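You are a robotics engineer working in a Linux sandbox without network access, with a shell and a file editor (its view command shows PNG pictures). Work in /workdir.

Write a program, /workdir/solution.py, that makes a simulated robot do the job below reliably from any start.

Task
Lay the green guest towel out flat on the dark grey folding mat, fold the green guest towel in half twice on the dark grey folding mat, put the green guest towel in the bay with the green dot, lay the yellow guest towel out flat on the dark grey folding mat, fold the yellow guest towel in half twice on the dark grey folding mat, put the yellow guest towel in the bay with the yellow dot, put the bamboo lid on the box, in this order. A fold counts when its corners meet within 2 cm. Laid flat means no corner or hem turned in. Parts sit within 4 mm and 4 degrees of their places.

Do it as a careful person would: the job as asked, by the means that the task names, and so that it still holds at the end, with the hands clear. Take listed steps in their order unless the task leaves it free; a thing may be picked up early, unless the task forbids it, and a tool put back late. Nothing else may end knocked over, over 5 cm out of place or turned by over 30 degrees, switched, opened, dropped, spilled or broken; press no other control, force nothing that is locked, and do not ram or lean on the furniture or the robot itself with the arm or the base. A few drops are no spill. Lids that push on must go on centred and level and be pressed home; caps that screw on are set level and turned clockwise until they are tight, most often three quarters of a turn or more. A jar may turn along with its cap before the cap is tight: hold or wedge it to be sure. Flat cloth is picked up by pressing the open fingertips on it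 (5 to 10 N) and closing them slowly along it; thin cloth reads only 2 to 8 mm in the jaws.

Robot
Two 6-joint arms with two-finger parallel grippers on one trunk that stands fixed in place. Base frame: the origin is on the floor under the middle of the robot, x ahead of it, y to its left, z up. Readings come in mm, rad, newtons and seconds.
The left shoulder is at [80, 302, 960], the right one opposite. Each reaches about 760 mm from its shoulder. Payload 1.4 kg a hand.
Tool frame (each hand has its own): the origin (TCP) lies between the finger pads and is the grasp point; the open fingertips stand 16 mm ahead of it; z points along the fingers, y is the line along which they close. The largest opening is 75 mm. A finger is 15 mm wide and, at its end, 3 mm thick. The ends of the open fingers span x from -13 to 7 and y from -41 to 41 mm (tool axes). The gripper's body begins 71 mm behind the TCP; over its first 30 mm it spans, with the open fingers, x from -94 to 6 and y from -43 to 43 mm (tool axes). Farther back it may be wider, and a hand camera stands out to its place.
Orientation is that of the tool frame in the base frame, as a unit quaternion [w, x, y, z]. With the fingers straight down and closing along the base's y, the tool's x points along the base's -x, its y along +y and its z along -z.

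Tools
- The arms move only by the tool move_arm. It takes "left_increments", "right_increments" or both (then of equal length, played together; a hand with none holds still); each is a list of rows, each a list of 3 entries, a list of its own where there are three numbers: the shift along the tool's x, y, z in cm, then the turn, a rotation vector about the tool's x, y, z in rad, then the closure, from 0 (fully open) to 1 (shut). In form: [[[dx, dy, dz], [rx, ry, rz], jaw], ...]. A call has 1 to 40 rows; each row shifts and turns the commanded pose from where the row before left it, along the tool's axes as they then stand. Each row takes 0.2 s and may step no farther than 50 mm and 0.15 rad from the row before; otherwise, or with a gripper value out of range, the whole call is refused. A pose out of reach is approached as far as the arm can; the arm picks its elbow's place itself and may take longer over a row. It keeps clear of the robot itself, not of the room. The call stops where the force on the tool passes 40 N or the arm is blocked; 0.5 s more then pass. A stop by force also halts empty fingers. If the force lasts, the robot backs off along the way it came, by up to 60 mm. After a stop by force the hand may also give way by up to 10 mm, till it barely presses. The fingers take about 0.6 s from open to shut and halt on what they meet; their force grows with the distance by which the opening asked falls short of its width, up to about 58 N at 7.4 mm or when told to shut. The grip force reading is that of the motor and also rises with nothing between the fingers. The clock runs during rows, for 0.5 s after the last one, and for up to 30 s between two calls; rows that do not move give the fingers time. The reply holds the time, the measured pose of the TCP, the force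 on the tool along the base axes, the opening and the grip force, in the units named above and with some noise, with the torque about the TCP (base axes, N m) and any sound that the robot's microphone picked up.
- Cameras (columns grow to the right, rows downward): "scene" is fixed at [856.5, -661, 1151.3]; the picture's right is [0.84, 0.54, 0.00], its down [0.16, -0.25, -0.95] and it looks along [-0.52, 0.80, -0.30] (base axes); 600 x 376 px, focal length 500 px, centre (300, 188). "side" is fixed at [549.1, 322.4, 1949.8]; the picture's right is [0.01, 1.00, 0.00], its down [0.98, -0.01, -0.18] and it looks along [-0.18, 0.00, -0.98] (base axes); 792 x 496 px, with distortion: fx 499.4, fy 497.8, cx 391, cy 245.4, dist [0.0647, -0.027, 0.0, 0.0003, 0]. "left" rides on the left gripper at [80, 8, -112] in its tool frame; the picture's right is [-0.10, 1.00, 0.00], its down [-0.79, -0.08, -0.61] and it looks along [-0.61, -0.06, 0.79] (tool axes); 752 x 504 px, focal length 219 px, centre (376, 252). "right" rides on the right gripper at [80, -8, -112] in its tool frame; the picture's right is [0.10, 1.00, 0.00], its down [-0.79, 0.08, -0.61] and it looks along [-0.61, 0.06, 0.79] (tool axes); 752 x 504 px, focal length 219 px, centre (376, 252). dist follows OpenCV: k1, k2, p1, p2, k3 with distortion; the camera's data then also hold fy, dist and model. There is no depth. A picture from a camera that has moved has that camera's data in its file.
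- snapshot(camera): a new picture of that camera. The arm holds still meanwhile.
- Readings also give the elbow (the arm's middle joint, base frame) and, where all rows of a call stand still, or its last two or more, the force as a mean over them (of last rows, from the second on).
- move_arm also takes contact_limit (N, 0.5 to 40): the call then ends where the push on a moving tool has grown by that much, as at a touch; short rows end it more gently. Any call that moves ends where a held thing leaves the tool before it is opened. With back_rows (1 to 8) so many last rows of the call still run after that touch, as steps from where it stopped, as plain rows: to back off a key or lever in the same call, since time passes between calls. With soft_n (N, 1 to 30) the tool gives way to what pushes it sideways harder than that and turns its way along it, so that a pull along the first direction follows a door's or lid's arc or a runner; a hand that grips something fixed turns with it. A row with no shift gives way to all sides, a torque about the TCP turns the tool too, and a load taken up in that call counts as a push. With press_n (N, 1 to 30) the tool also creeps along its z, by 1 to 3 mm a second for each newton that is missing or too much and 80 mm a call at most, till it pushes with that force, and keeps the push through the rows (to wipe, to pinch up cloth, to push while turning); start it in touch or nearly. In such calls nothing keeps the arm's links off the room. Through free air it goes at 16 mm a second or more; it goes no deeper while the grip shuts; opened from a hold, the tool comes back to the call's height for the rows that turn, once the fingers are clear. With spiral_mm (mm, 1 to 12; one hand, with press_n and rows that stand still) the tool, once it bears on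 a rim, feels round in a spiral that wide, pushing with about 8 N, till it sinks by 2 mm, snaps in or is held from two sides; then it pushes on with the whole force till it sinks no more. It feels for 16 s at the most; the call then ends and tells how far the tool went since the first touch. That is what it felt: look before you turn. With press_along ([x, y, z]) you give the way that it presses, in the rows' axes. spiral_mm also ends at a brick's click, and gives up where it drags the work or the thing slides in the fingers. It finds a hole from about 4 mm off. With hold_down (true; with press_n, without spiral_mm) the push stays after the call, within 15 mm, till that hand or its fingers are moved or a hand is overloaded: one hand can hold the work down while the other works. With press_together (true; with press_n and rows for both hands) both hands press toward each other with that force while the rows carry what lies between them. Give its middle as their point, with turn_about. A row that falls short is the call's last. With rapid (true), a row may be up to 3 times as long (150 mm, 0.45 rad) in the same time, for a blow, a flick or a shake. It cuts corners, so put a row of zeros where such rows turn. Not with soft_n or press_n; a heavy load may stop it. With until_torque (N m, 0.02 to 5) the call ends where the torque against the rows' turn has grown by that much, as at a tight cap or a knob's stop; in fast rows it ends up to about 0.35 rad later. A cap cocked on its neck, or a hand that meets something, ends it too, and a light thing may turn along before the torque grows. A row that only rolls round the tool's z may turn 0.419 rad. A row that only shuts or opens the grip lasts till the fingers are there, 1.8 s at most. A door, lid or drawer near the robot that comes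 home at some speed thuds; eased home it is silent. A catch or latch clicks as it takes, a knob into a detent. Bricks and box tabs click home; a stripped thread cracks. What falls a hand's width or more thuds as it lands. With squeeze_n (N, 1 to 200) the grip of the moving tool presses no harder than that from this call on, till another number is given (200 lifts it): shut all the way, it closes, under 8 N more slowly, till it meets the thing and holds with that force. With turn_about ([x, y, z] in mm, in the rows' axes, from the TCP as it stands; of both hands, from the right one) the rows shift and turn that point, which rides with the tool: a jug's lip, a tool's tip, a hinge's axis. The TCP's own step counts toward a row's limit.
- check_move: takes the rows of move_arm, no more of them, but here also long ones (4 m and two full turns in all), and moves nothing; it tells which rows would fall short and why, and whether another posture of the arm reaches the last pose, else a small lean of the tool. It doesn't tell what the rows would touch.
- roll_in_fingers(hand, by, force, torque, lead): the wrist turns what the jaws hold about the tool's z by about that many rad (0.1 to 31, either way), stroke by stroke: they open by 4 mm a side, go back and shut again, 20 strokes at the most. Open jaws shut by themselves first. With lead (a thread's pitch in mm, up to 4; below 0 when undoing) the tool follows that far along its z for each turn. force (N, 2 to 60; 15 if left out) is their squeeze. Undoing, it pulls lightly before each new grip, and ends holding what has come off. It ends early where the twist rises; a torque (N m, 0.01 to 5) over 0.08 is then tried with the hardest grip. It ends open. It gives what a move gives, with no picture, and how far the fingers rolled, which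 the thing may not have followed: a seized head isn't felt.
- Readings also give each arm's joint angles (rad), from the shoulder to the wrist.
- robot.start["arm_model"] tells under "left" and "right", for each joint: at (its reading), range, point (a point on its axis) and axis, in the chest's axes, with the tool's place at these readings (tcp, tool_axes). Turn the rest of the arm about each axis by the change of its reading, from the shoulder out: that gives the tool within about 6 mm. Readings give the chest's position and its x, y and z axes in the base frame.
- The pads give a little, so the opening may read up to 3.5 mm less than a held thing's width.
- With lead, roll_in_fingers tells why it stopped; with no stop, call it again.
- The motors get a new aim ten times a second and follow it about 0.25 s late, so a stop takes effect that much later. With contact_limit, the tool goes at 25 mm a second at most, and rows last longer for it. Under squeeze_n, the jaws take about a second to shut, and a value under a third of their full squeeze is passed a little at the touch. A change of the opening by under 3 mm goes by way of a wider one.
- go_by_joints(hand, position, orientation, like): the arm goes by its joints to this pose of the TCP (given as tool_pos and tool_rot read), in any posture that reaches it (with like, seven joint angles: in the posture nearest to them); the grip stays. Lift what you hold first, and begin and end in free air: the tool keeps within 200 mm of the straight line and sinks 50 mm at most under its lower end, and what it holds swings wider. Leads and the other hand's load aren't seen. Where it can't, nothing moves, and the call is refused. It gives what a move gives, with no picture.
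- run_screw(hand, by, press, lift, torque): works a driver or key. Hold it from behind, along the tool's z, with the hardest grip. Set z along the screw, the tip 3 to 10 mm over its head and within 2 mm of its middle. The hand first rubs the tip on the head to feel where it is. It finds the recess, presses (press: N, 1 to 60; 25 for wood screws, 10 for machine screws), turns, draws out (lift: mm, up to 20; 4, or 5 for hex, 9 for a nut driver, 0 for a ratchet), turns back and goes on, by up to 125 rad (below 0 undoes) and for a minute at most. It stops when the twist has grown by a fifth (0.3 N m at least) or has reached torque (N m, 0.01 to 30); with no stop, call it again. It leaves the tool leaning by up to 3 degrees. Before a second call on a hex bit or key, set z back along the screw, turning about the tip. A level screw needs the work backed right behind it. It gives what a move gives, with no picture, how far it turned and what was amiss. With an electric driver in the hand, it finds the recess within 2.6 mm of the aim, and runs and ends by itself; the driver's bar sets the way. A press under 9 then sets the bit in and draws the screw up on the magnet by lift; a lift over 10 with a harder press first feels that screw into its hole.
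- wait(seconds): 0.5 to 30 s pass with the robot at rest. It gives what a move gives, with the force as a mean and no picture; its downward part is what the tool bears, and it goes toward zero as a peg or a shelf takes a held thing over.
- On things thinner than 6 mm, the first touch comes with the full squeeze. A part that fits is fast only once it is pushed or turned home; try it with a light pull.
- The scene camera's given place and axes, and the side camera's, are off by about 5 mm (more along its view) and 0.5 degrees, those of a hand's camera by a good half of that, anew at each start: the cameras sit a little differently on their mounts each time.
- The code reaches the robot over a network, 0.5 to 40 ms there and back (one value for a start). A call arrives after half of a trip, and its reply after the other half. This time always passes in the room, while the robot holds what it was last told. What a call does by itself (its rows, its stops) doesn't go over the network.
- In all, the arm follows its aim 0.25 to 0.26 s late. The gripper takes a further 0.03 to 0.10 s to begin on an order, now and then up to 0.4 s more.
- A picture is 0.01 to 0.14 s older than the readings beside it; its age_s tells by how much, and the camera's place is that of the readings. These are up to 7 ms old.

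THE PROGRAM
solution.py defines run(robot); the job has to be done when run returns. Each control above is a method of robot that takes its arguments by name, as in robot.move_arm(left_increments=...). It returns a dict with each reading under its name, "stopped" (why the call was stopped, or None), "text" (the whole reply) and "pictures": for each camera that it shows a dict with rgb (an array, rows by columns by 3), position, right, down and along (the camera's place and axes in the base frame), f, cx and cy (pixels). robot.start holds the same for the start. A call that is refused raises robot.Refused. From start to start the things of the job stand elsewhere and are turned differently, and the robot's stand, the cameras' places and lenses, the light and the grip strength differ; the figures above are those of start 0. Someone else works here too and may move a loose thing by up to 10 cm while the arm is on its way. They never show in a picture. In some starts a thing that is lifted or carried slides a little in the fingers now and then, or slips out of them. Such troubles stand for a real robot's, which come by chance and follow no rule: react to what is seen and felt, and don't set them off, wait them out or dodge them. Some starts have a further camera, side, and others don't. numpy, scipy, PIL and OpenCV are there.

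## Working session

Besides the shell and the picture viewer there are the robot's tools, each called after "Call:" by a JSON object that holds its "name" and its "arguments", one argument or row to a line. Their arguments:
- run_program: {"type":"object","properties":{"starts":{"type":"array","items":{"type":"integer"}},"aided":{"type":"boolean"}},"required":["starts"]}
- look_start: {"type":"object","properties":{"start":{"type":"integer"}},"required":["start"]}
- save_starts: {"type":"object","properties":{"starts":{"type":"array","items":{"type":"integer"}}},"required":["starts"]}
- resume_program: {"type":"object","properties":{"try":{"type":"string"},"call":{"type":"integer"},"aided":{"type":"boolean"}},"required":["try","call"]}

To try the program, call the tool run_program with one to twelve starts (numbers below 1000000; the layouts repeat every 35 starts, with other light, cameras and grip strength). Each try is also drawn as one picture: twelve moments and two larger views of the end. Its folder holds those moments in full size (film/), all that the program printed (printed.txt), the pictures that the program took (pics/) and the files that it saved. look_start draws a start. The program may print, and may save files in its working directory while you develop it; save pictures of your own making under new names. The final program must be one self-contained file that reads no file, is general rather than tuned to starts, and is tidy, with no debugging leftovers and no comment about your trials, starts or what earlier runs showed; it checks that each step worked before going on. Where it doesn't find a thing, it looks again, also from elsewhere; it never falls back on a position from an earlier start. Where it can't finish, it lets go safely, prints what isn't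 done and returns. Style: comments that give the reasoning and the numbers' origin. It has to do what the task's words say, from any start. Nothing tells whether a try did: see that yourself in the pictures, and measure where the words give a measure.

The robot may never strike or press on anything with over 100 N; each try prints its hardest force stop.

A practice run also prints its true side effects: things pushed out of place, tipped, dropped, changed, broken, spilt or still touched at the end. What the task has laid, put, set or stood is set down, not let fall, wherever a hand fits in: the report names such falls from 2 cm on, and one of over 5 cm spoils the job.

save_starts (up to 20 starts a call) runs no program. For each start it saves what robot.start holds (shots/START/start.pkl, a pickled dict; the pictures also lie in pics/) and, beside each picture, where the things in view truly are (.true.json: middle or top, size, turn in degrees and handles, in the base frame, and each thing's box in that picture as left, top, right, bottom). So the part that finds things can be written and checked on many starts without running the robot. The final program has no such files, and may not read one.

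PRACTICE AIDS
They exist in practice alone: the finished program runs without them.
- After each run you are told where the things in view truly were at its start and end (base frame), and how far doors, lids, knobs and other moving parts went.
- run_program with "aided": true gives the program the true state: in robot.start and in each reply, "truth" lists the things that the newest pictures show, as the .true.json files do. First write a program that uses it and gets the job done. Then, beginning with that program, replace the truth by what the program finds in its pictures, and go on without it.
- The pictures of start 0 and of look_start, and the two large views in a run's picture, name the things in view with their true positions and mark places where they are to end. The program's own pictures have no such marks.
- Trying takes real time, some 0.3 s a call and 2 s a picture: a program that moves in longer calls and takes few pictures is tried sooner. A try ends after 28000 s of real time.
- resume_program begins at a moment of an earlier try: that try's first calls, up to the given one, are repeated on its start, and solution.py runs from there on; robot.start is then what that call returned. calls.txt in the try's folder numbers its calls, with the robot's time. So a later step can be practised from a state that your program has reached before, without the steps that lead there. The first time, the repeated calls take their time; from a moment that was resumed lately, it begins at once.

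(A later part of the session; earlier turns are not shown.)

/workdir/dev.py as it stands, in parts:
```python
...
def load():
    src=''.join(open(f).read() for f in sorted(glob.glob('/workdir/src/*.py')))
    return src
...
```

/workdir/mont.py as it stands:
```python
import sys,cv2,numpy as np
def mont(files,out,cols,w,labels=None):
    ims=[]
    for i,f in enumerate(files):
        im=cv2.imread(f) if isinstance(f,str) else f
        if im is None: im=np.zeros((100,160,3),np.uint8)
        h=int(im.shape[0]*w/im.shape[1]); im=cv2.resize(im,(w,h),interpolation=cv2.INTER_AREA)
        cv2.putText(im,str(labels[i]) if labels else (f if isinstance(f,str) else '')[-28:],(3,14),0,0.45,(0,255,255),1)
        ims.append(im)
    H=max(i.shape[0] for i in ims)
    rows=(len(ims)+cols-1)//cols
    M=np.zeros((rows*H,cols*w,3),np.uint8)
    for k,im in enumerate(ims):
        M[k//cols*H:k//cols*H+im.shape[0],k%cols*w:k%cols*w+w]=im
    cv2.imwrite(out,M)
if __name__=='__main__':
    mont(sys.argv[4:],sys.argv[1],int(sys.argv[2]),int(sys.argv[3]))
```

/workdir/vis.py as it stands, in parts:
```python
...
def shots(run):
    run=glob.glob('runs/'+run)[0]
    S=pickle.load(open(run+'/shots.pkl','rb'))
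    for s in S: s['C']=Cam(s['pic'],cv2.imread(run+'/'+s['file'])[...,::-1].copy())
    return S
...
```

```bash
cd /workdir && for s in 107 125 127 138; do echo == $s; awk '/done yellow/{f=1} f' runs/065_start$s/log.txt | cut -d' ' -f2- | cut -c1-230; done; grep -h "pressed" runs/06[0-4]*/log.txt | cut -d' ' -f2-
```

```text
== 107
   done yellow
LID #732 score 0.8 doubt 0.85
   est-true [-2.0, 1.1] 0.44 lid-box [-16.0, -688.0] 5.0 z [740.0, 775.0] tilt 0 box [5.0, 360.0]
   knob 23.7
   hand [416.0, -1.9, 812.9] F [-1.8, 0.2, -3.1] w 23.7
   est-true [3.9, 367.1] -0.55 lid-box [-3.0, -364.0] 1.0 z [778.0, 813.0] tilt 0 box [5.0, 360.0]
   hand [416.4, -2.5, 788.4] F [3.7, 2.9, -2.3] w 23.7
   est-true [3.9, 368.1] -0.55 lid-box [-3.0, -365.0] 1.0 z [753.0, 788.0] tilt 0 box [5.0, 360.0]
   hand [415.0, -4.0, 774.8] F [0.9, 0.5, -0.3] w 23.7
   est-true [4.9, 369.1] -0.55 lid-box [-4.0, -366.0] 1.0 z [740.0, 776.0] tilt 0 box [5.0, 360.0]
LID #769 score 0.75 doubt 0.87
   est-true [-2.3, 0.5] -0.4 lid-box [-4.0, -366.0] 1.0 z [740.0, 775.0] tilt 0 box [5.0, 360.0]
BOX #773 score 0.7 doubt 0.83 moved [0.4, -0.2] est-true [1.3, 2.8]
   knob 23.7
   hand [421.3, 364.7, 858.7] F [-1.7, -0.7, -2.0] w 23.7
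   est-true [-2.7, 0.8] -0.67 lid-box [4.0, 2.0] 1.0 z [822.0, 858.0] tilt 0 box [5.0, 360.0]
   hand [422.0, 364.3, 834.6] F [-0.1, -0.6, -2.3] w 23.7
   est-true [-2.7, 2.8] -0.67 lid-box [4.0, 0.0] 1.0 z [797.0, 835.0] tilt 0 box [5.0, 360.0]
   hand [422.5, 363.9, 824.4] F [-0.5, -0.6, 13.6] w 23.7
   est-true [-3.7, 1.8] -0.67 lid-box [5.0, 1.0] 1.0 z [787.0, 830.0] tilt 1 box [5.0, 360.0]
   pressed -0.83 3.21
LID #821 score 0.83 doubt 0.84
   est-true [6.5, 1.2] -0.01 lid-box [5.0, 1.0] 1.0 z [787.0, 830.0] tilt 1 box [5.0, 360.0]
   knob 23.7
   hand [416.2, -3.0, 812.6] F [-5.3, 2.9, -2.9] w 23.7
   est-true [14.3, 368.8] 0.33 lid-box [-13.0, -366.0] 0.0 z [778.0, 820.0] tilt 1 box [5.0, 360.0]
   hand [414.8, -2.5, 785.8] F [-2.6, 1.0, -1.0] w 23.7
   est-true [14.3, 366.8] 0.33 lid-box [-13.0, -364.0] 0.0 z [750.0, 794.0] tilt 1 box [5.0, 360.0]
   hand [412.6, -0.4, 772.6] F [4.1, -2.4, -0.8] w 23.7
   est-true [17.3, 365.8] 0.33 lid-box [-16.0, -363.0] 0.0 z [740.0, 778.0] tilt 1 box [5.0, 360.0]
LID #859 score 0.72 doubt 0.88
   est-true [-1.0, 0.6] 0.3 lid-box [-16.0, -363.0] 0.0 z [740.0, 775.0] tilt 0 box [5.0, 360.0]
BOX #863 score 0.69 doubt 0.85 moved [0.1, -0.1] est-true [1.4, 2.8]
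   knob 23.7
   hand [422.2, 364.9, 858.0] F [1.5, 0.3, -2.7] w 23.7
   est-true [-1.6, 0.8] -0.68 lid-box [3.0, 2.0] 1.0 z [821.0, 856.0] tilt 0 box [5.0, 360.0]
   hand [422.0, 365.1, 834.1] F [2.3, 0.1, -3.6] w 23.7
   est-true [-1.6, 0.8] 0.32 lid-box [3.0, 2.0] 0.0 z [797.0, 832.0] tilt 0 box [5.0, 360.0]
   hand [418.4, 363.9, 821.1] F [-0.3, -0.4, 12.3] w 23.7
   est-true [2.4, 2.8] 0.32 lid-box [-1.0, 0.0] 0.0 z [787.0, 822.0] tilt 0 box [5.0, 360.0]
#891 L 2 [415, 368, 818] F [-0.5, -0.5, -0.3] w 40.6 0.0 stopped in row 2 (left hand): the force on the tool passed its limit at 40 N (the readings are from after the stop); the commanded pose is now the mea
   trouble a move ended early: stopped in row 2 (left hand): the force on the tool passed its limit at 40 N (the readings are from after the stop); the commanded pose is now the measured one
   pressed -1.64 -3.66
LID #912 score 0.8 doubt 0.83
   est-true [-2.1, 1.5] 0.15 lid-box [-1.0, 0.0] 0.0 z [787.0, 822.0] tilt 0 box [5.0, 360.0]
   knob 23.7
   hand [415.6, -2.7, 811.1] F [2.9, -2.7, -2.4] w 23.7
   est-true [3.4, 367.8] 0.32 lid-box [-2.0, -365.0] 0.0 z [774.0, 812.0] tilt 0 box [5.0, 360.0]
   hand [415.9, -3.1, 788.5] F [2.1, -1.6, -4.3] w 23.7
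   est-true [3.4, 367.8] 0.32 lid-box [-2.0, -365.0] 0.0 z [752.0, 789.0] tilt 0 box [5.0, 360.0]
   hand [414.9, -1.8, 774.9] F [0.2, -1.7, 0.1] w 23.7
   est-true [4.4, 366.8] 0.32 lid-box [-3.0, -364.0] 0.0 z [740.0, 776.0] tilt 0 box [5.0, 360.0]
time up
== 125
   done yellow
LID #422 score 0.82 doubt 0.85
   est-true [-1.5, 0.5] -0.26 lid-box [-14.0, -737.0] -3.0 z [740.0, 775.0] tilt 0 box [5.0, 360.0]
   knob 23.8
   hand [469.8, -9.0, 809.8] F [-1.5, -0.6, -3.0] w 23.8
   est-true [44.9, 279.3] 0.12 lid-box [-44.0, -277.0] 0.0 z [775.0, 813.0] tilt 1 box [5.0, 360.0]
   hand [470.8, -8.8, 788.2] F [2.3, 1.9, -1.7] w 23.8
   est-true [44.9, 278.3] 0.12 lid-box [-44.0, -276.0] 0.0 z [754.0, 791.0] tilt 0 box [5.0, 360.0]
   hand [469.2, -11.4, 773.6] F [-1.4, -1.2, -2.0] w 23.8
   est-true [46.9, 280.3] 0.12 lid-box [-46.0, -278.0] 0.0 z [740.0, 777.0] tilt 1 box [5.0, 360.0]
LID #453 score 0.8 doubt 0.9
   est-true [-0.9, 1.8] 0.3 lid-box [-45.0, -278.0] 0.0 z [740.0, 775.0] tilt 0 box [5.0, 360.0]
BOX #457 score 0.71 doubt 0.81 moved [0.3, -0.4] est-true [1.2, 1.9]
   knob 23.8
   hand [516.7, 267.9, 857.4] F [0.7, -0.1, -1.2] w 23.8
   est-true [1.2, 1.9] -0.01 lid-box [0.0, 0.0] 0.0 z [816.0, 852.0] tilt 0 box [5.0, 360.0]
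   hand [516.4, 267.6, 834.3] F [-2.4, -0.4, -2.5] w 23.8
   est-true [1.2, 2.9] -0.01 lid-box [0.0, -1.0] 0.0 z [793.0, 831.0] tilt 0 box [5.0, 360.0]
   hand [517.4, 267.6, 825.0] F [-0.8, 1.6, 15.9] w 23.8
   est-true [0.2, 1.9] -0.01 lid-box [1.0, 0.0] 0.0 z [787.0, 827.0] tilt 1 box [5.0, 360.0]
   pressed 0.65 -3.57
LID #505 score 0.93 doubt 0.8
   est-true [-1.0, 2.0] -0.82 lid-box [0.0, 1.0] 0.0 z [787.0, 831.0] tilt 1 box [5.0, 360.0]
FINISHED
== 127
   done yellow
LID #844 score 0.91 doubt 0.86
   est-true [-1.8, 1.9] -0.03 lid-box [-4.0, -683.0] -1.0 z [740.0, 775.0] tilt 0 box [5.0, 360.0]
   knob 23.7
   hand [411.7, -69.5, 810.6] F [4.6, 3.2, -2.9] w 23.7
   est-true [6.3, 277.7] 0.45 lid-box [-5.0, -276.0] 0.0 z [776.0, 811.0] tilt 0 box [5.0, 360.0]
   hand [411.7, -69.6, 786.5] F [-2.9, -0.2, -1.8] w 23.7
   est-true [6.3, 278.7] 0.45 lid-box [-5.0, -277.0] 0.0 z [751.0, 789.0] tilt 0 box [5.0, 360.0]
   hand [411.4, -70.4, 773.8] F [-2.2, -0.8, -2.2] w 23.7
   est-true [6.3, 279.7] 0.45 lid-box [-5.0, -278.0] 0.0 z [740.0, 775.0] tilt 0 box [5.0, 360.0]
LID #877 score 0.88 doubt 0.86
   est-true [-2.3, 2.3] 0.56 lid-box [-5.0, -278.0] 0.0 z [740.0, 775.0] tilt 0 box [5.0, 360.0]
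BOX #881 score 0.82 doubt 0.92 moved [-4.8, -0.0] est-true [-3.5, 1.7]
   knob 23.7
   hand [412.4, 207.1, 857.5] F [3.0, -0.4, -1.6] w 23.7
   est-true [-2.5, 0.7] 0.15 lid-box [-1.0, 1.0] 0.0 z [820.0, 855.0] tilt 0 box [5.0, 360.0]
   hand [411.9, 207.2, 835.6] F [-1.0, 0.6, -2.2] w 23.7
   est-true [-2.5, 0.7] 0.15 lid-box [-1.0, 1.0] 0.0 z [797.0, 835.0] tilt 0 box [5.0, 360.0]
   hand [407.2, 206.9, 825.5] F [-1.0, 1.3, 14.0] w 23.7
   est-true [2.5, 1.7] 0.15 lid-box [-6.0, 0.0] 0.0 z [787.0, 830.0] tilt 1 box [5.0, 360.0]
   pressed 5.31 -2.53
LID #932 score 0.94 doubt 0.79
   est-true [-1.6, 2.8] -0.38 lid-box [-6.0, 0.0] 0.0 z [787.0, 830.0] tilt 1 box [5.0, 360.0]
   knob 23.7
   hand [410.5, -69.9, 813.0] F [-1.1, 2.5, -2.6] w 23.7
   est-true [-1.5, 277.7] -0.85 lid-box [-2.0, -276.0] 1.0 z [778.0, 821.0] tilt 1 box [5.0, 360.0]
   hand [409.2, -68.6, 785.3] F [-5.0, 5.0, -1.5] w 23.7
   est-true [0.5, 276.7] -0.85 lid-box [-4.0, -275.0] 1.0 z [749.0, 796.0] tilt 2 box [5.0, 360.0]
   hand [411.4, -68.6, 773.8] F [1.6, -2.0, -1.5] w 23.7
   est-true [-0.5, 277.7] 0.15 lid-box [-3.0, -276.0] 0.0 z [740.0, 782.0] tilt 1 box [5.0, 360.0]
LID #971 score 0.89 doubt 0.86
   est-true [-2.1, 1.8] 0.52 lid-box [-3.0, -276.0] 0.0 z [740.0, 775.0] tilt 0 box [5.0, 360.0]
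BOX #975 score 0.82 doubt 0.92 moved [-0.2, 0.1] est-true [-3.7, 1.9]
   knob 23.7
   hand [411.8, 206.9, 857.4] F [4.3, -0.9, -2.1] w 23.7
   est-true [-1.7, 1.9] 0.38 lid-box [-2.0, 0.0] 0.0 z [821.0, 857.0] tilt 0 box [5.0, 360.0]
   hand [411.3, 208.0, 834.3] F [0.5, 0.7, -2.2] w 23.7
   est-true [-1.7, 0.9] 0.38 lid-box [-2.0, 1.0] 0.0 z [799.0, 835.0] tilt 0 box [5.0, 360.0]
   hand [412.6, 208.2, 819.1] F [0.9, -0.4, 12.9] w 23.7
   est-true [-3.7, 0.9] 0.38 lid-box [0.0, 1.0] 0.0 z [787.0, 822.0] tilt 0 box [5.0, 360.0]
   pressed -1.71 -3.97
LID #1018 score 0.93 doubt 0.83
   est-true [-2.4, 0.4] -0.1 lid-box [0.0, 1.0] 0.0 z [787.0, 822.0] tilt 0 box [5.0, 360.0]
FINISHED
== 138
   done yellow
LID #371 score 0.92 doubt 0.87
   est-true [-0.7, 1.2] -0.16 lid-box [9.0, -701.0] -5.0 z [740.0, 775.0] tilt 0 box [5.0, 360.0]
   knob 23.8
   hand [411.7, -12.9, 811.4] F [4.3, 2.6, -3.2] w 23.8
   est-true [45.2, 278.0] 0.02 lid-box [-45.0, -276.0] 0.0 z [775.0, 812.0] tilt 0 box [5.0, 360.0]
   hand [411.4, -12.9, 788.6] F [-1.1, -0.4, -2.4] w 23.8
   est-true [45.2, 278.0] 0.02 lid-box [-45.0, -276.0] 0.0 z [753.0, 789.0] tilt 0 box [5.0, 360.0]
   hand [410.6, -14.6, 775.1] F [0.6, 0.6, 0.0] w 23.8
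   est-true [46.2, 279.0] 0.02 lid-box [-46.0, -277.0] 0.0 z [740.0, 775.0] tilt 0 box [5.0, 360.0]
LID #403 score 0.9 doubt 0.88
   est-true [0.8, 1.7] 0.05 lid-box [-46.0, -277.0] 0.0 z [740.0, 775.0] tilt 0 box [5.0, 360.0]
BOX #407 score 0.83 doubt 0.75 moved [0.3, -0.1] est-true [0.5, 1.9]
   knob 23.8
   hand [457.9, 264.1, 857.9] F [-0.1, -0.1, -1.5] w 23.8
   est-true [-1.5, 1.9] -0.01 lid-box [2.0, 0.0] 0.0 z [824.0, 860.0] tilt 0 box [5.0, 360.0]
   hand [456.8, 264.3, 834.3] F [-0.4, 0.4, -1.8] w 23.8
   est-true [-0.5, 1.9] -0.01 lid-box [1.0, 0.0] 0.0 z [800.0, 836.0] tilt 0 box [5.0, 360.0]
   hand [455.6, 264.5, 819.3] F [-0.1, 0.9, 10.1] w 23.8
   est-true [0.5, 1.9] -0.01 lid-box [0.0, 0.0] 0.0 z [787.0, 822.0] tilt 0 box [5.0, 360.0]
   pressed -1.47 -0.94
LID #456 score 0.97 doubt 0.83
   est-true [-2.3, 0.6] -0.25 lid-box [0.0, 0.0] 0.0 z [787.0, 822.0] tilt 0 box [5.0, 360.0]
FINISHED
```

```bash
cd /workdir && cat > bays.py <<'E'
import sys,pickle,glob
from mont import mont
f=[];l=[]
for d in sorted(sum((glob.glob('runs/'+p+'*') for p in sys.argv[1:]),[])):
    if not glob.glob(d+'/closeups.pkl'): continue
    S=pickle.load(open(d+'/shots.pkl','rb'))
    for c in pickle.load(open(d+'/closeups.pkl','rb')):
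        if c['boxed']: f.append(d+'/'+S[c['view']-1]['file']); l.append('%s #%d out %d'%(d[5:],c['call'],c['outward']))
mont(f,'view/a.png',4,470,l)
E
python bays.py 065
```

```text
(no output)
```

View /workdir/view/a.png

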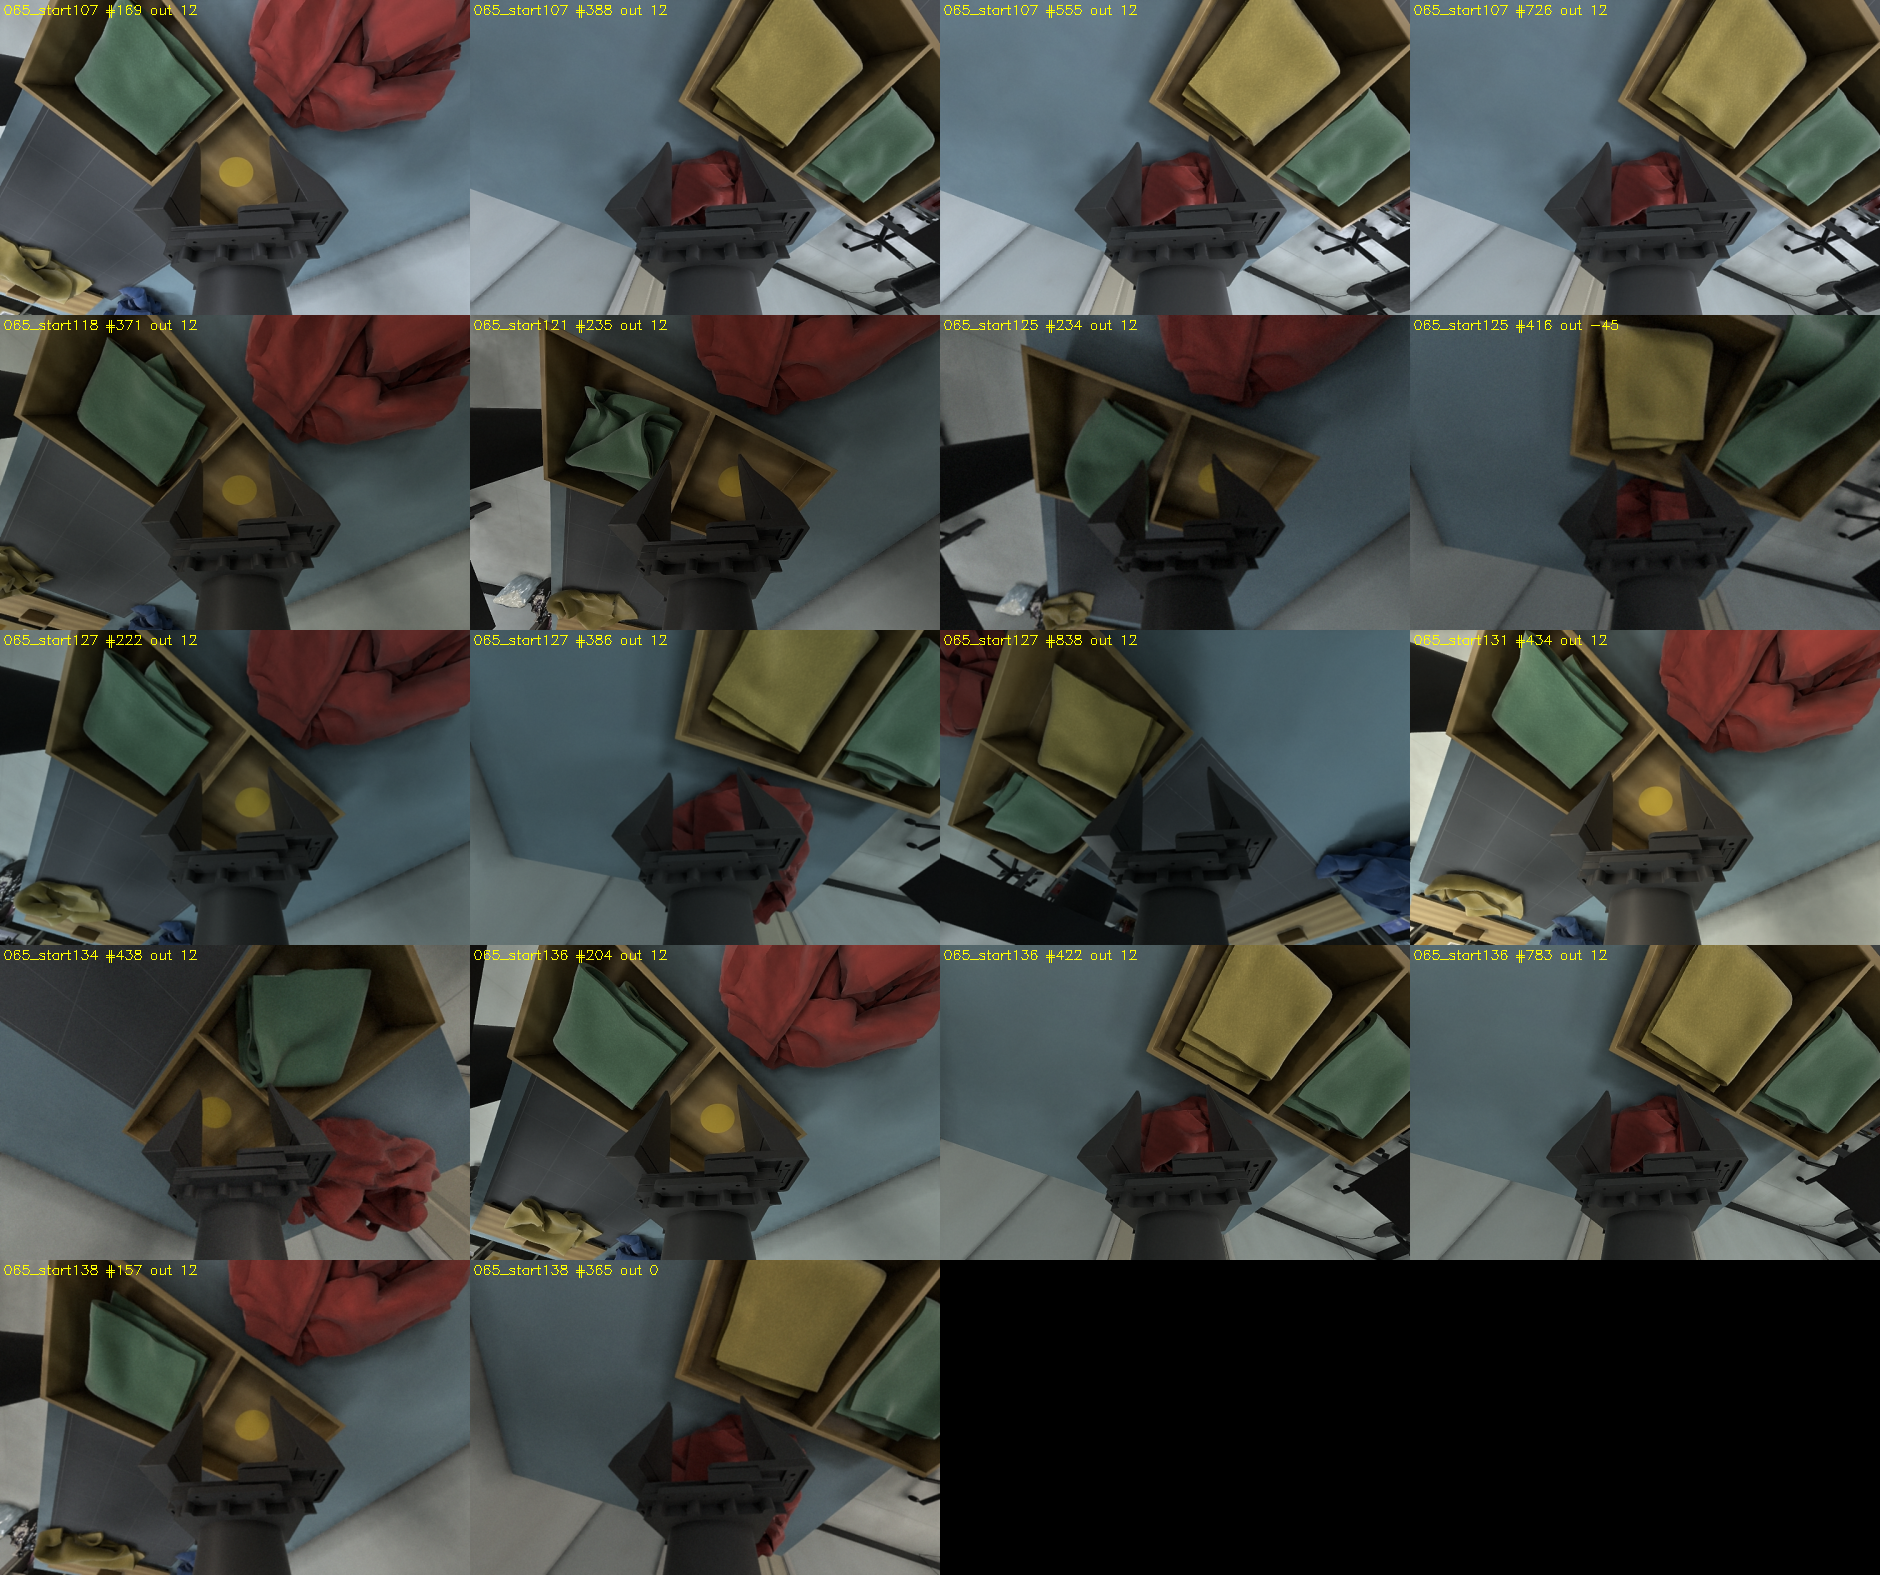

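```bash
cd /workdir && grep -h "pressed" runs/0[0-5]*/log.txt | cut -d' ' -f2- | tr '\n' ';'; echo; for x in "121 315 1000" "136 558 960" "118 763 990" "134 20 360"; do set -- $x; echo == $1; awk -v a=$2 -v b=$3 '{split($1,t,"[/\\]]"); if (t[2]>=a && t[2]<=b) print}' runs/065_start$1/log.txt | grep -E "SHAPE|choice|pinch |taut|trouble" | cut -d' ' -f2- | sed -e 's/far-left.*//' -e 's/ #[0-9]* [a-z]* area//' -e 's/whole open.*//' -e "s/[(')]//g" | tr -s ' ' | tr '\n' ' ' | sed 's/SHAPE/\n/g' | cut -c1-260; echo; done
```

```text
   pressed -3.59 -5.15;   pressed -4.67 -5.02;   pressed -3.74 -5.38;   pressed -3.61 -3.1;   pressed -3.06 -4.68;   pressed -3.01 -3.64;pressed tip [326, -77, 19] w 12.1 e [18, 21, 6, 21] n [15, 12, 4, 9] z [13, 9, 41, 25] xy 17;pressed tip [296, 14, 18] w 11.5 e [21, 22, 12, 25] n [16, 14, 4, 9] z [16, 9, 44, 24] xy 15;
== 121
 pinch 32.0 [l, 7.0] 
 8 0.42   choice 0.0 c0:28 c1:26  pinch 32.0 [l, 3.6, r, 6.6]  taut 155.8 189.88 -1.0 
 9 0.37   choice 0.0 c2:45 c0:11  pinch 32.0 [l, 4.1, r, 3.4]  taut 264.42 288.21 1.0 
 10 0.41   choice 0.0 c3:30  pinch 32.0 [r, 0.0]  pinch 41.0 [r, 0.0]  pinch 55.0 [r, 4.4] 
 11 0.34   choice 0.0 c2:30 c3:67  pinch 32.0 [l, 4.9, r, 6.0]  taut 206.58 238.57 -1.0 
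 12 0.38   choice 0.0 c3:30 h1:40  choice 0.0 c3:30 c0:72  pinch 32.0 [l, 4.2, r, 6.6]  taut 230.08 252.49 1.0 
 13 0.89   choice 0.0 c2:29 c3:35  pinch 32.0 [l, 0.0, r, 0.0]  pinch 41.0 [l, 2.7, r, 5.8]  taut 206.74 232.09 -1.0 
 14 0.87   choice 0.0 c0:30 c1:32  pinch 32.0 [l, 4.9, r, 0.0]  pinch 41.0 [r, 3.2]  taut 221.92 252.84 1.0  trouble the towel is not in the fingers 
 15 0.87   choice 0.0 c1:37 c2:29  choice 0.0 c1:37 c0:30  pinch 32.0 [l, 0.0, r, 0.0]  pinch 41.0 [l, 6.6, r, 3.7]  taut 207.84 236.36 1.0 
 16 0.87   choice 0.0 c1:39 c2:28  pinch 32.0 [l, 3.2, r, 2.2]  taut 225.29 256.09 -1.0 
 17 0.94   choice 0.0 c1:35 c0:33  pinch 32.0 [l, 3.7, r, 0.0]  pinch 41.0 [r, 3.2]  taut 205.38 236.69 1.0 
 18 0.86   choice 0.0 c1:38 h2:69  pinch 32.0 [l, 3.1, r, 5.1]  taut 155.4 185.97 -1.0 
 19 0.76   choice 0.0 c3:36 c0:32  pinch 32.0 [l, 2.2, r, 3.7]  taut 230.54 255.27 1.0 
 20 0.95   choice 0.0 c0:36 c1:31  pinch 32.0 [l, 2.4, r, 3.2]  taut 214.44 236.56 -1.0 
 21 0.92   choice 0.0 c1:33 c2:29  pinch 32.0 [l, 3.2, r, 3.7]  taut 221.23 256.03 -1.0 
 22 0.96   trouble the green towel does not lie flat 
 23 0.96  
 24 0.96  
 25 0.97  
 26 0.97  
 27 0.98   choice 0.0 c0:32 c1:33  pinch 32.0 [l, 2.7, r, 3.1]  taut 204.4 234.87 1.0 
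 28 0.80   choice 0.0 c1:38 c0:38  pinch 32.0 [l, 3.2, r, 1.4]  pinch 41.0 [r, 1.9]  taut 208.64 236.32 1.0 

== 136
 pinch 32.0 [l, 0.0]  pinch 41.0 [l, 2.6] 
 15 0.50   choice 0.0 c0:31 c1:57  pinch 32.0 [l, 4.2, r, 7.0]  taut 161.67 184.23 1.0 
 16 0.49   choice 0.0 c3:63 h0:102  pinch 32.0 [l, 3.8, r, 2.2]  taut 174.55 196.79 -1.0 
 17 0.55 PART open 0.52 top 773 at [60, 42]  choice 0.0 c2:32  pinch 32.0 [l, 3.8] 
 18 0.45   choice 0.0 c1:28 c0:40  pinch 32.0 [l, 5.1, r, 4.2]  taut 186.53 219.84 1.0 
 19 0.41 PART open 0.41 top 784 at [-78, 14]  choice 0.0 c0:15 h1:46  pinch 32.0 [l, 0.0, r, 3.5]  pinch 41.0 [l, 3.5]  taut 232.49 260.27 -1.0 
 20 0.48 PART open 0.46 top 771 at [70, 27]  choice 0.0 c1:33  pinch 32.0 [l, 3.5] 
 21 0.48   choice 0.0 c1:34 h2:76  pinch 32.0 [l, 8.3, r, 3.2]  taut 126.96 162.55 -1.0 
 22 0.44   choice 0.0 c1:39  pinch 32.0 [l, 0.0]  pinch 41.0 [l, 2.6] 
 23 0.47   choice 0.0 c3:36  pinch 32.0 [l, 2.9] 
 24 0.40   choice 0.0 c1:20 h2:77  choice 0.0 c1:20 c3:28  pinch 32.0 [l, 2.9, r, 3.2]  taut 183.48 211.85 -1.0 
 25 0.99  
 26 1.06  

== 118
 trouble the towels corners lie 23 mm apart  choice 0.0 c3:108  pinch 32.0 [l, 3.1]  trouble a move ended early: stopped in row 9 left hand: the held thing left the tool; the commanded pose is now the measured one 
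 26 0.31   choice 0.0 c3:14 h3:97  choice 0.0 c3:14 c3:137  pinch 32.0 [l, 6.6, r, 7.8]  taut 139.98 162.73 1.0 
 27 0.35   choice 0.0 c2:115 c2:27  pinch 32.0 [l, 2.6, r, 7.0]  taut 139.38 170.04 -1.0 
 28 0.37   choice 0.0 c1:27  pinch 32.0 [l, 2.6]  trouble a move ended early: stopped in row 4 left hand: the held thing left the tool; the commanded pose is now the measured one 
 29 0.38   choice 0.0 c1:38  pinch 32.0 [l, 3.1] 
 30 0.46   choice 0.0 c3:32 c0:58  pinch 32.0 [l, 0.0, r, 0.0]  pinch 41.0 [l, 7.0, r, 3.1]  taut 147.6 171.33 -1.0 
 31 0.76   choice 0.0 c2:32 c3:36  pinch 32.0 [l, 0.0, r, 0.0]  pinch 41.0 [l, 2.9, r, 7.7]  taut 201.09 233.17 -1.0 
 32 1.03  

== 134

 1 0.25   pinch 32.0 [r, 2.0]  trouble the towel is not in the fingers 
 2 0.25   choice 0.0 c3:23 h0:26  choice 0.0 c3:23  pinch 32.0 [l, 3.2] 
 3 0.41   choice 0.0 c1:38 c0:24  pinch 32.0 [l, 3.2, r, 3.1]  taut 195.33 233.54 -1.0 
 4 0.44   choice 0.0 c0:33 h0:101  choice 0.0 c1:22 h2:67  choice 0.0 c1:22 c0:33  pinch 32.0 [l, 3.7, r, 7.0]  taut 198.83 234.27 -1.0  trouble a move ended early: out of reach 
 5 0.39   choice 0.0 c2:25  pinch 32.0 [r, 3.2] 
 6 0.37   choice 0.0 c0:30  pinch 32.0 [r, 3.2] 
 7 0.33   choice 0.0 c3:30  pinch 32.0 [r, 4.2] 
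 8 0.38   choice 0.0 c2:31  pinch 32.0 [r, 3.7] 
 9 0.59   choice 0.0 c3:95 h0:47  pinch 32.0 [l, 6.0, r, 0.0]  pinch 41.0 [r, 8.3]  taut 201.74 238.07 1.0  trouble a move ended early: out of reach 
 10 0.53   choice 0.0 c0:57 c1:32  pinch 32.0 [l, 3.4, r, 3.2]  taut 149.49 177.22 -1.0 
 11 0.75   choice 0.0 c1:31 c2:31  pinch 32.0 [l, 4.1, r, 0.0]  pinch 41.0 [r, 3.2]  taut 222.64 250.46 -1.0  trouble a move ended early: out of reach 
```

```bash
cd /workdir && python seq.py 6 065_start121:8:22 065_start136:13:23 2>&1 | tail -3; cat seq.py
```

```text
"""top views of the logged shapes: seq.py RUN first last [cols]"""
import sys,glob,pickle
from dev import *
from mont import mont
from top import view,topview
ims=[];lab=[]
for spec in sys.argv[2:]:
    r,a,b=spec.split(':'); run=glob.glob('runs/'+r)[0]
    S=pickle.load(open(run+'/shots.pkl','rb'))
    for f in pickle.load(open(run+'/shapes.pkl','rb')):
        if not int(a)<=f['n']<=int(b): continue
        mid=f['C'].mean(0) if len(f['C']) else f['middle']
        g,im=topview(view(run,S,f['views'][0]),mid,np.pi,(190,190),745,1.0); im=np.ascontiguousarray(im)
        for k,c in enumerate(g.cells(f['C']) if len(f['C']) else []): cv2.putText(im,str(k),(int(c[1])-4,int(c[0])+4),0,0.5,(0,0,255),2)
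        for p,k in f['grips']:
            c=g.cells(p[None])[0]; cv2.circle(im,(int(c[1]),int(c[0])),8,(255,0,0) if k else (255,255,0),2)
        ims.append(im); lab.append('%s #%d'%(r.replace('_start','/'),f['n']))
cols=int(sys.argv[1]); mont(ims,'view/a.png',cols,1500//cols,lab)
```

View /workdir/view/a.png

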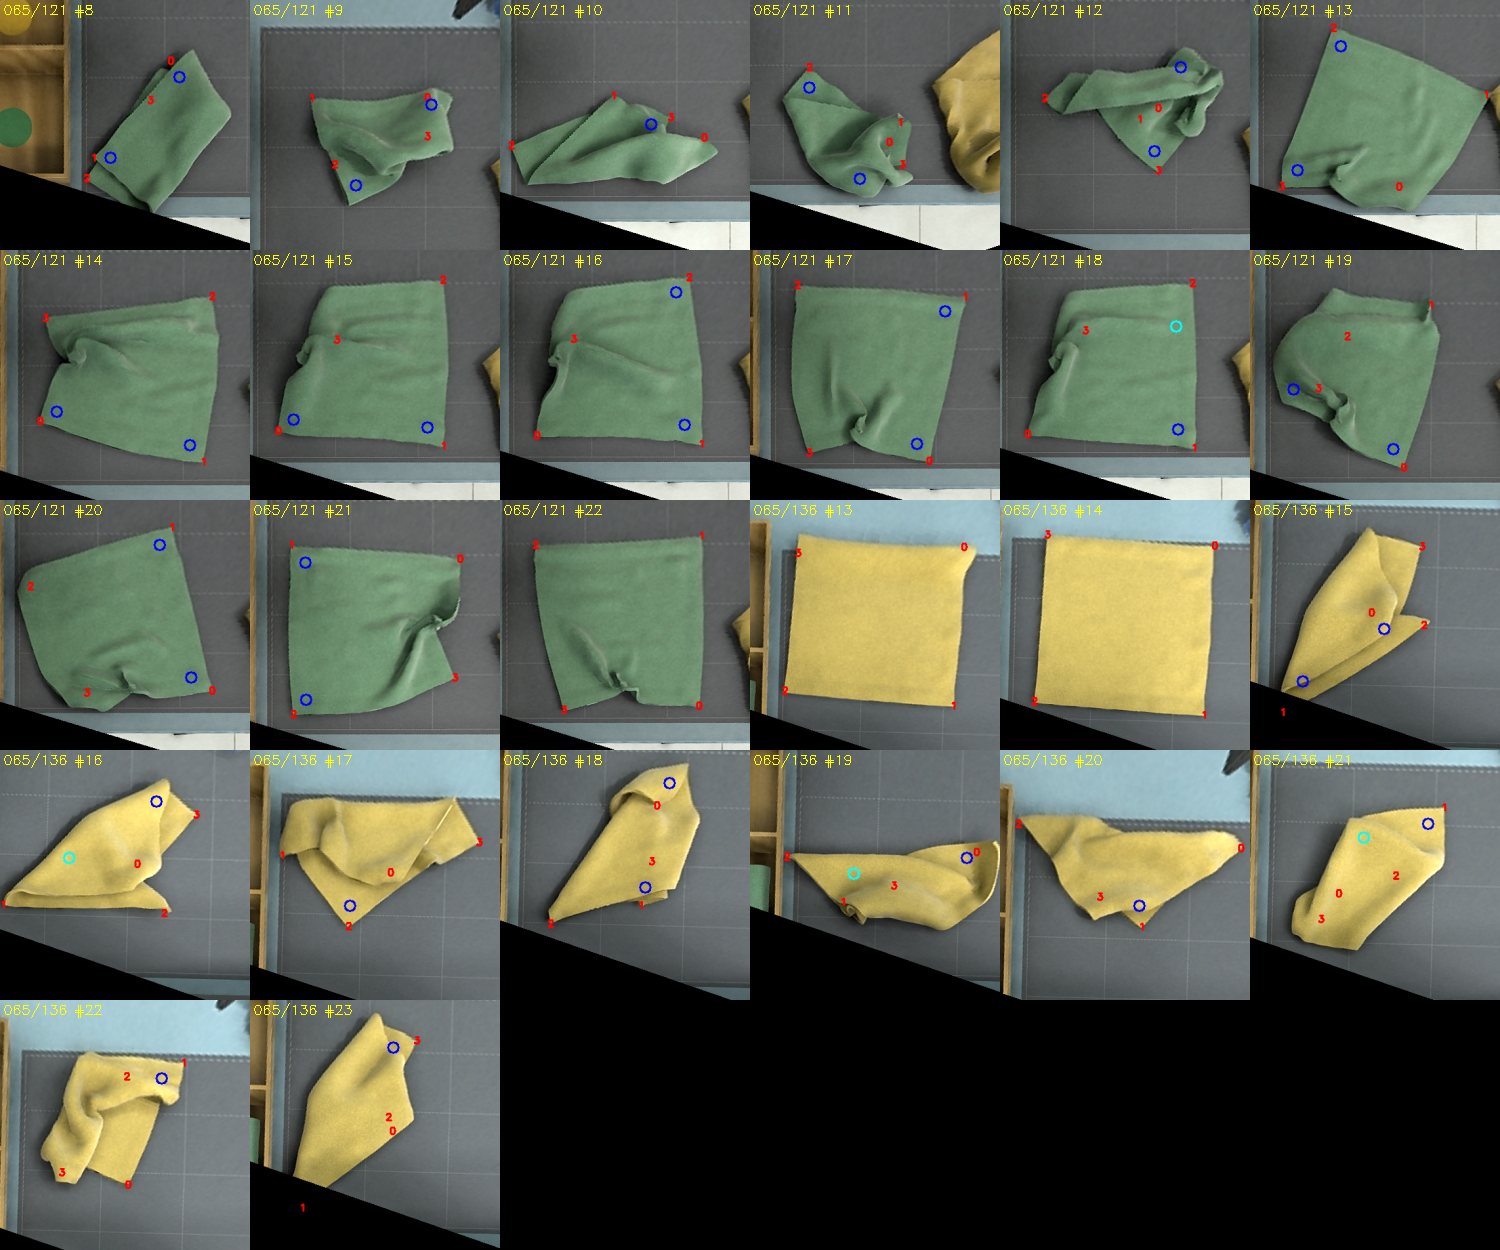

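```bash
cd /workdir && cat > opt.py <<'E'
import re,glob,sys,numpy as np
def vals(l): return [np.array(eval(x),float) for x in re.findall(r'(\[[-\d, ]+\])',l.split(']',1)[1])[:3]]
Fs=[];Ds=[]
for d in sorted(sum((glob.glob('runs/'+p+'*') for p in ['062','063','064','065']),[])):
    if not glob.glob(d+'/log.txt'): continue
    F=None
    for l in open(d+'/log.txt'):
        if re.search(r' F2 +e',l):
            F=np.array(vals(l)[:2]).T
            if len(F)==4 and np.abs(F).max()<30 and d[5:8]>='063': Fs.append(F)
        elif re.search(r' stowed +e',l) and F is not None:
            S=np.array(vals(l)[:2]).T
            if np.abs(S-F).max()<30: Ds.append((F,S-F,d[5:]))
def xy(A): return np.linalg.norm(A[...,:,None,:]-A[...,None,:,:],axis=-1).max((-1,-2))
Fs=np.array(Fs); D=np.array([x[1] for x in Ds]); F0=np.array([x[0] for x in Ds])
print(len(Fs),len(D)); print('F mean',Fs.mean(0).round(1).T,'\nsd',Fs.std(0).round(1).T,'\nD mean',D.mean(0).round(1).T,'\nsd',D.std(0).round(1).T)
print('corr of top-mid e with d', np.polyfit(F0[:,2:,0].mean(1),D[:,2:,0].mean(1),1), np.polyfit(F0[:,2:,1].mean(1),D[:,2:,1].mean(1),1))
rng=np.random.default_rng(0)
for b in(0,4):
  for sn in(-4,-2,0):
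    out=[]
    for se in(0,2,3.5,5,6.5,8):
        sh=np.array([[0,-b/2],[0,b/2],[se,sn+.4*b],[se,sn-.4*b]])
        A=Fs[:,None,None]+sh+rng.normal(0,1,(1,1,30,4,2)); B=A+D[None,:,None]
        out.append('%.2f/%.2f'%((xy(A)<=19.5).mean(),((xy(A)<=19.5)&(xy(B)<=20)).mean()))
    print('b',b,'sn',sn,*out)
E
python opt.py; grep -h "strip side" runs/065*/log.txt | cut -d' ' -f5- | sort | head -60
```

```text
42 25
F mean [[-1.9  1.9  3.  -9. ]
 [ 4.1 -4.1  4.   2.2]] 
sd [[3.  3.  7.7 9.7]
 [6.7 6.7 7.2 8.2]] 
D mean [[ 0.7 -0.7 -3.4 -3.4]
 [-0.2  0.2 -1.6 -0.8]] 
sd [[3.6 3.6 4.  4. ]
 [2.2 2.2 4.1 4.2]]
corr of top-mid e with d [ 0.05864662 -3.23097744] [-0.18970194 -0.59018955]
b 0 sn -4 0.53/0.26 0.56/0.30 0.56/0.33 0.53/0.33 0.51/0.34 0.47/0.32
b 0 sn -2 0.56/0.29 0.57/0.31 0.56/0.33 0.54/0.35 0.51/0.35 0.47/0.33
b 0 sn 0 0.49/0.27 0.52/0.30 0.54/0.32 0.54/0.35 0.50/0.35 0.46/0.33
b 4 sn -4 0.54/0.27 0.53/0.31 0.53/0.33 0.52/0.35 0.48/0.35 0.46/0.35
b 4 sn -2 0.53/0.28 0.53/0.31 0.55/0.36 0.51/0.36 0.50/0.37 0.45/0.35
b 4 sn 0 0.51/0.28 0.52/0.32 0.52/0.35 0.52/0.37 0.49/0.37 0.45/0.35
strip side -1 L [-10.6, -4.1] R [-10.6, -22.3] uneven 24.68 tol 19
strip side -1 L [-10.8, 3.7] R [-10.8, -21.2] uneven 23.79 tol 19
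strip side -1 L [-11.5, 8.3] R [-11.5, -17.2] uneven 20.67 tol 19
strip side -1 L [-12.4, 6.3] R [-12.4, -22.9] uneven 26.09 tol 19
strip side -1 L [-12.7, 6.7] R [-12.7, -25.7] uneven 28.72 tol 19
strip side -1 L [-12.9, 5.7] R [-12.9, -20.5] uneven 24.26 tol 19
strip side -1 L [-13.2, 4.6] R [-13.2, -24.3] uneven 27.64 tol 19
strip side -1 L [-13.7, 6.2] R [-13.7, -23.8] uneven 27.46 tol 19
strip side -1 L [-14.5, 6.7] R [-14.5, -24.7] uneven 28.68 tol 19
strip side -1 L [-6.5, 7.8] R [-6.5, -12.6] uneven 14.21 tol 19
strip side -1 L [-7.7, 2.7] R [-7.7, -13.3] uneven 15.36 tol 19
strip side -1 L [-9.1, -4.0] R [-9.1, -23.3] uneven 25.0 tol 19
strip side -1 L [-9.5, 9.5] R [-9.5, -19.0] uneven 21.22 tol 19
strip side -1 L [-9.7, -2.0] R [-9.7, -24.1] uneven 25.99 tol 19
strip side 1 L [-0.0, -0.3] R [0.0, 1.5] uneven 17.04 tol 19
strip side 1 L [-0.0, -12.4] R [0.0, 1.0] uneven 17.02 tol 19
strip side 1 L [-1.4, -10.6] R [-1.4, 2.6] uneven 18.26 tol 19
strip side 1 L [-1.4, 1.2] R [-1.4, 4.1] uneven 18.43 tol 19
strip side 1 L [-12.6, 10.8] R [-12.6, -25.0] uneven 33.71 tol 19
strip side 1 L [-2.0, 1.4] R [-2.0, -3.5] uneven 18.82 tol 19
strip side 1 L [-2.9, 0.6] R [-2.9, 1.7] uneven 19.34 tol 19
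strip side 1 L [0.0, 0.1] R [0.0, -1.5] uneven 17.04 tol 19
strip side 1 L [0.2, -2.0] R [0.2, 0.2] uneven 16.8 tol 19
strip side 1 L [0.4, -12.9] R [0.4, 2.5] uneven 16.79 tol 19
strip side 1 L [0.6, -6.7] R [0.6, 0.3] uneven 16.52 tol 19
strip side 1 L [1.3, -9.6] R [1.3, -8.2] uneven 17.3 tol 19
strip side 1 L [10.0, -12.3] R [10.0, 13.5] uneven 15.85 tol 19
strip side 1 L [10.2, -28.3] R [10.2, 7.7] uneven 30.11 tol 19
strip side 1 L [14.6, -10.7] R [14.6, 8.9] uneven 18.08 tol 19
strip side 1 L [3.9, -6.4] R [3.9, -2.0] uneven 13.94 tol 19
strip side 1 L [4.7, -6.0] R [4.7, -5.6] uneven 13.94 tol 19
strip side 1 L [5.7, -9.2] R [5.7, 5.6] uneven 13.24 tol 19
strip side 1 L [5.7, -9.9] R [5.7, 3.4] uneven 12.77 tol 19
strip side 1 L [6.0, -14.7] R [6.0, -5.2] uneven 15.85 tol 19
strip side 1 L [7.1, -15.9] R [7.1, 7.2] uneven 17.44 tol 19
strip side 1 L [7.4, -12.3] R [7.4, 11.6] uneven 14.49 tol 19
strip side 1 L [7.6, -9.4] R [7.6, 13.9] uneven 15.57 tol 19
strip side 1 L [9.2, -12.7] R [9.2, -2.1] uneven 15.69 tol 19
strip side 1 L [9.5, -8.7] R [9.5, 10.4] uneven 12.9 tol 19
```

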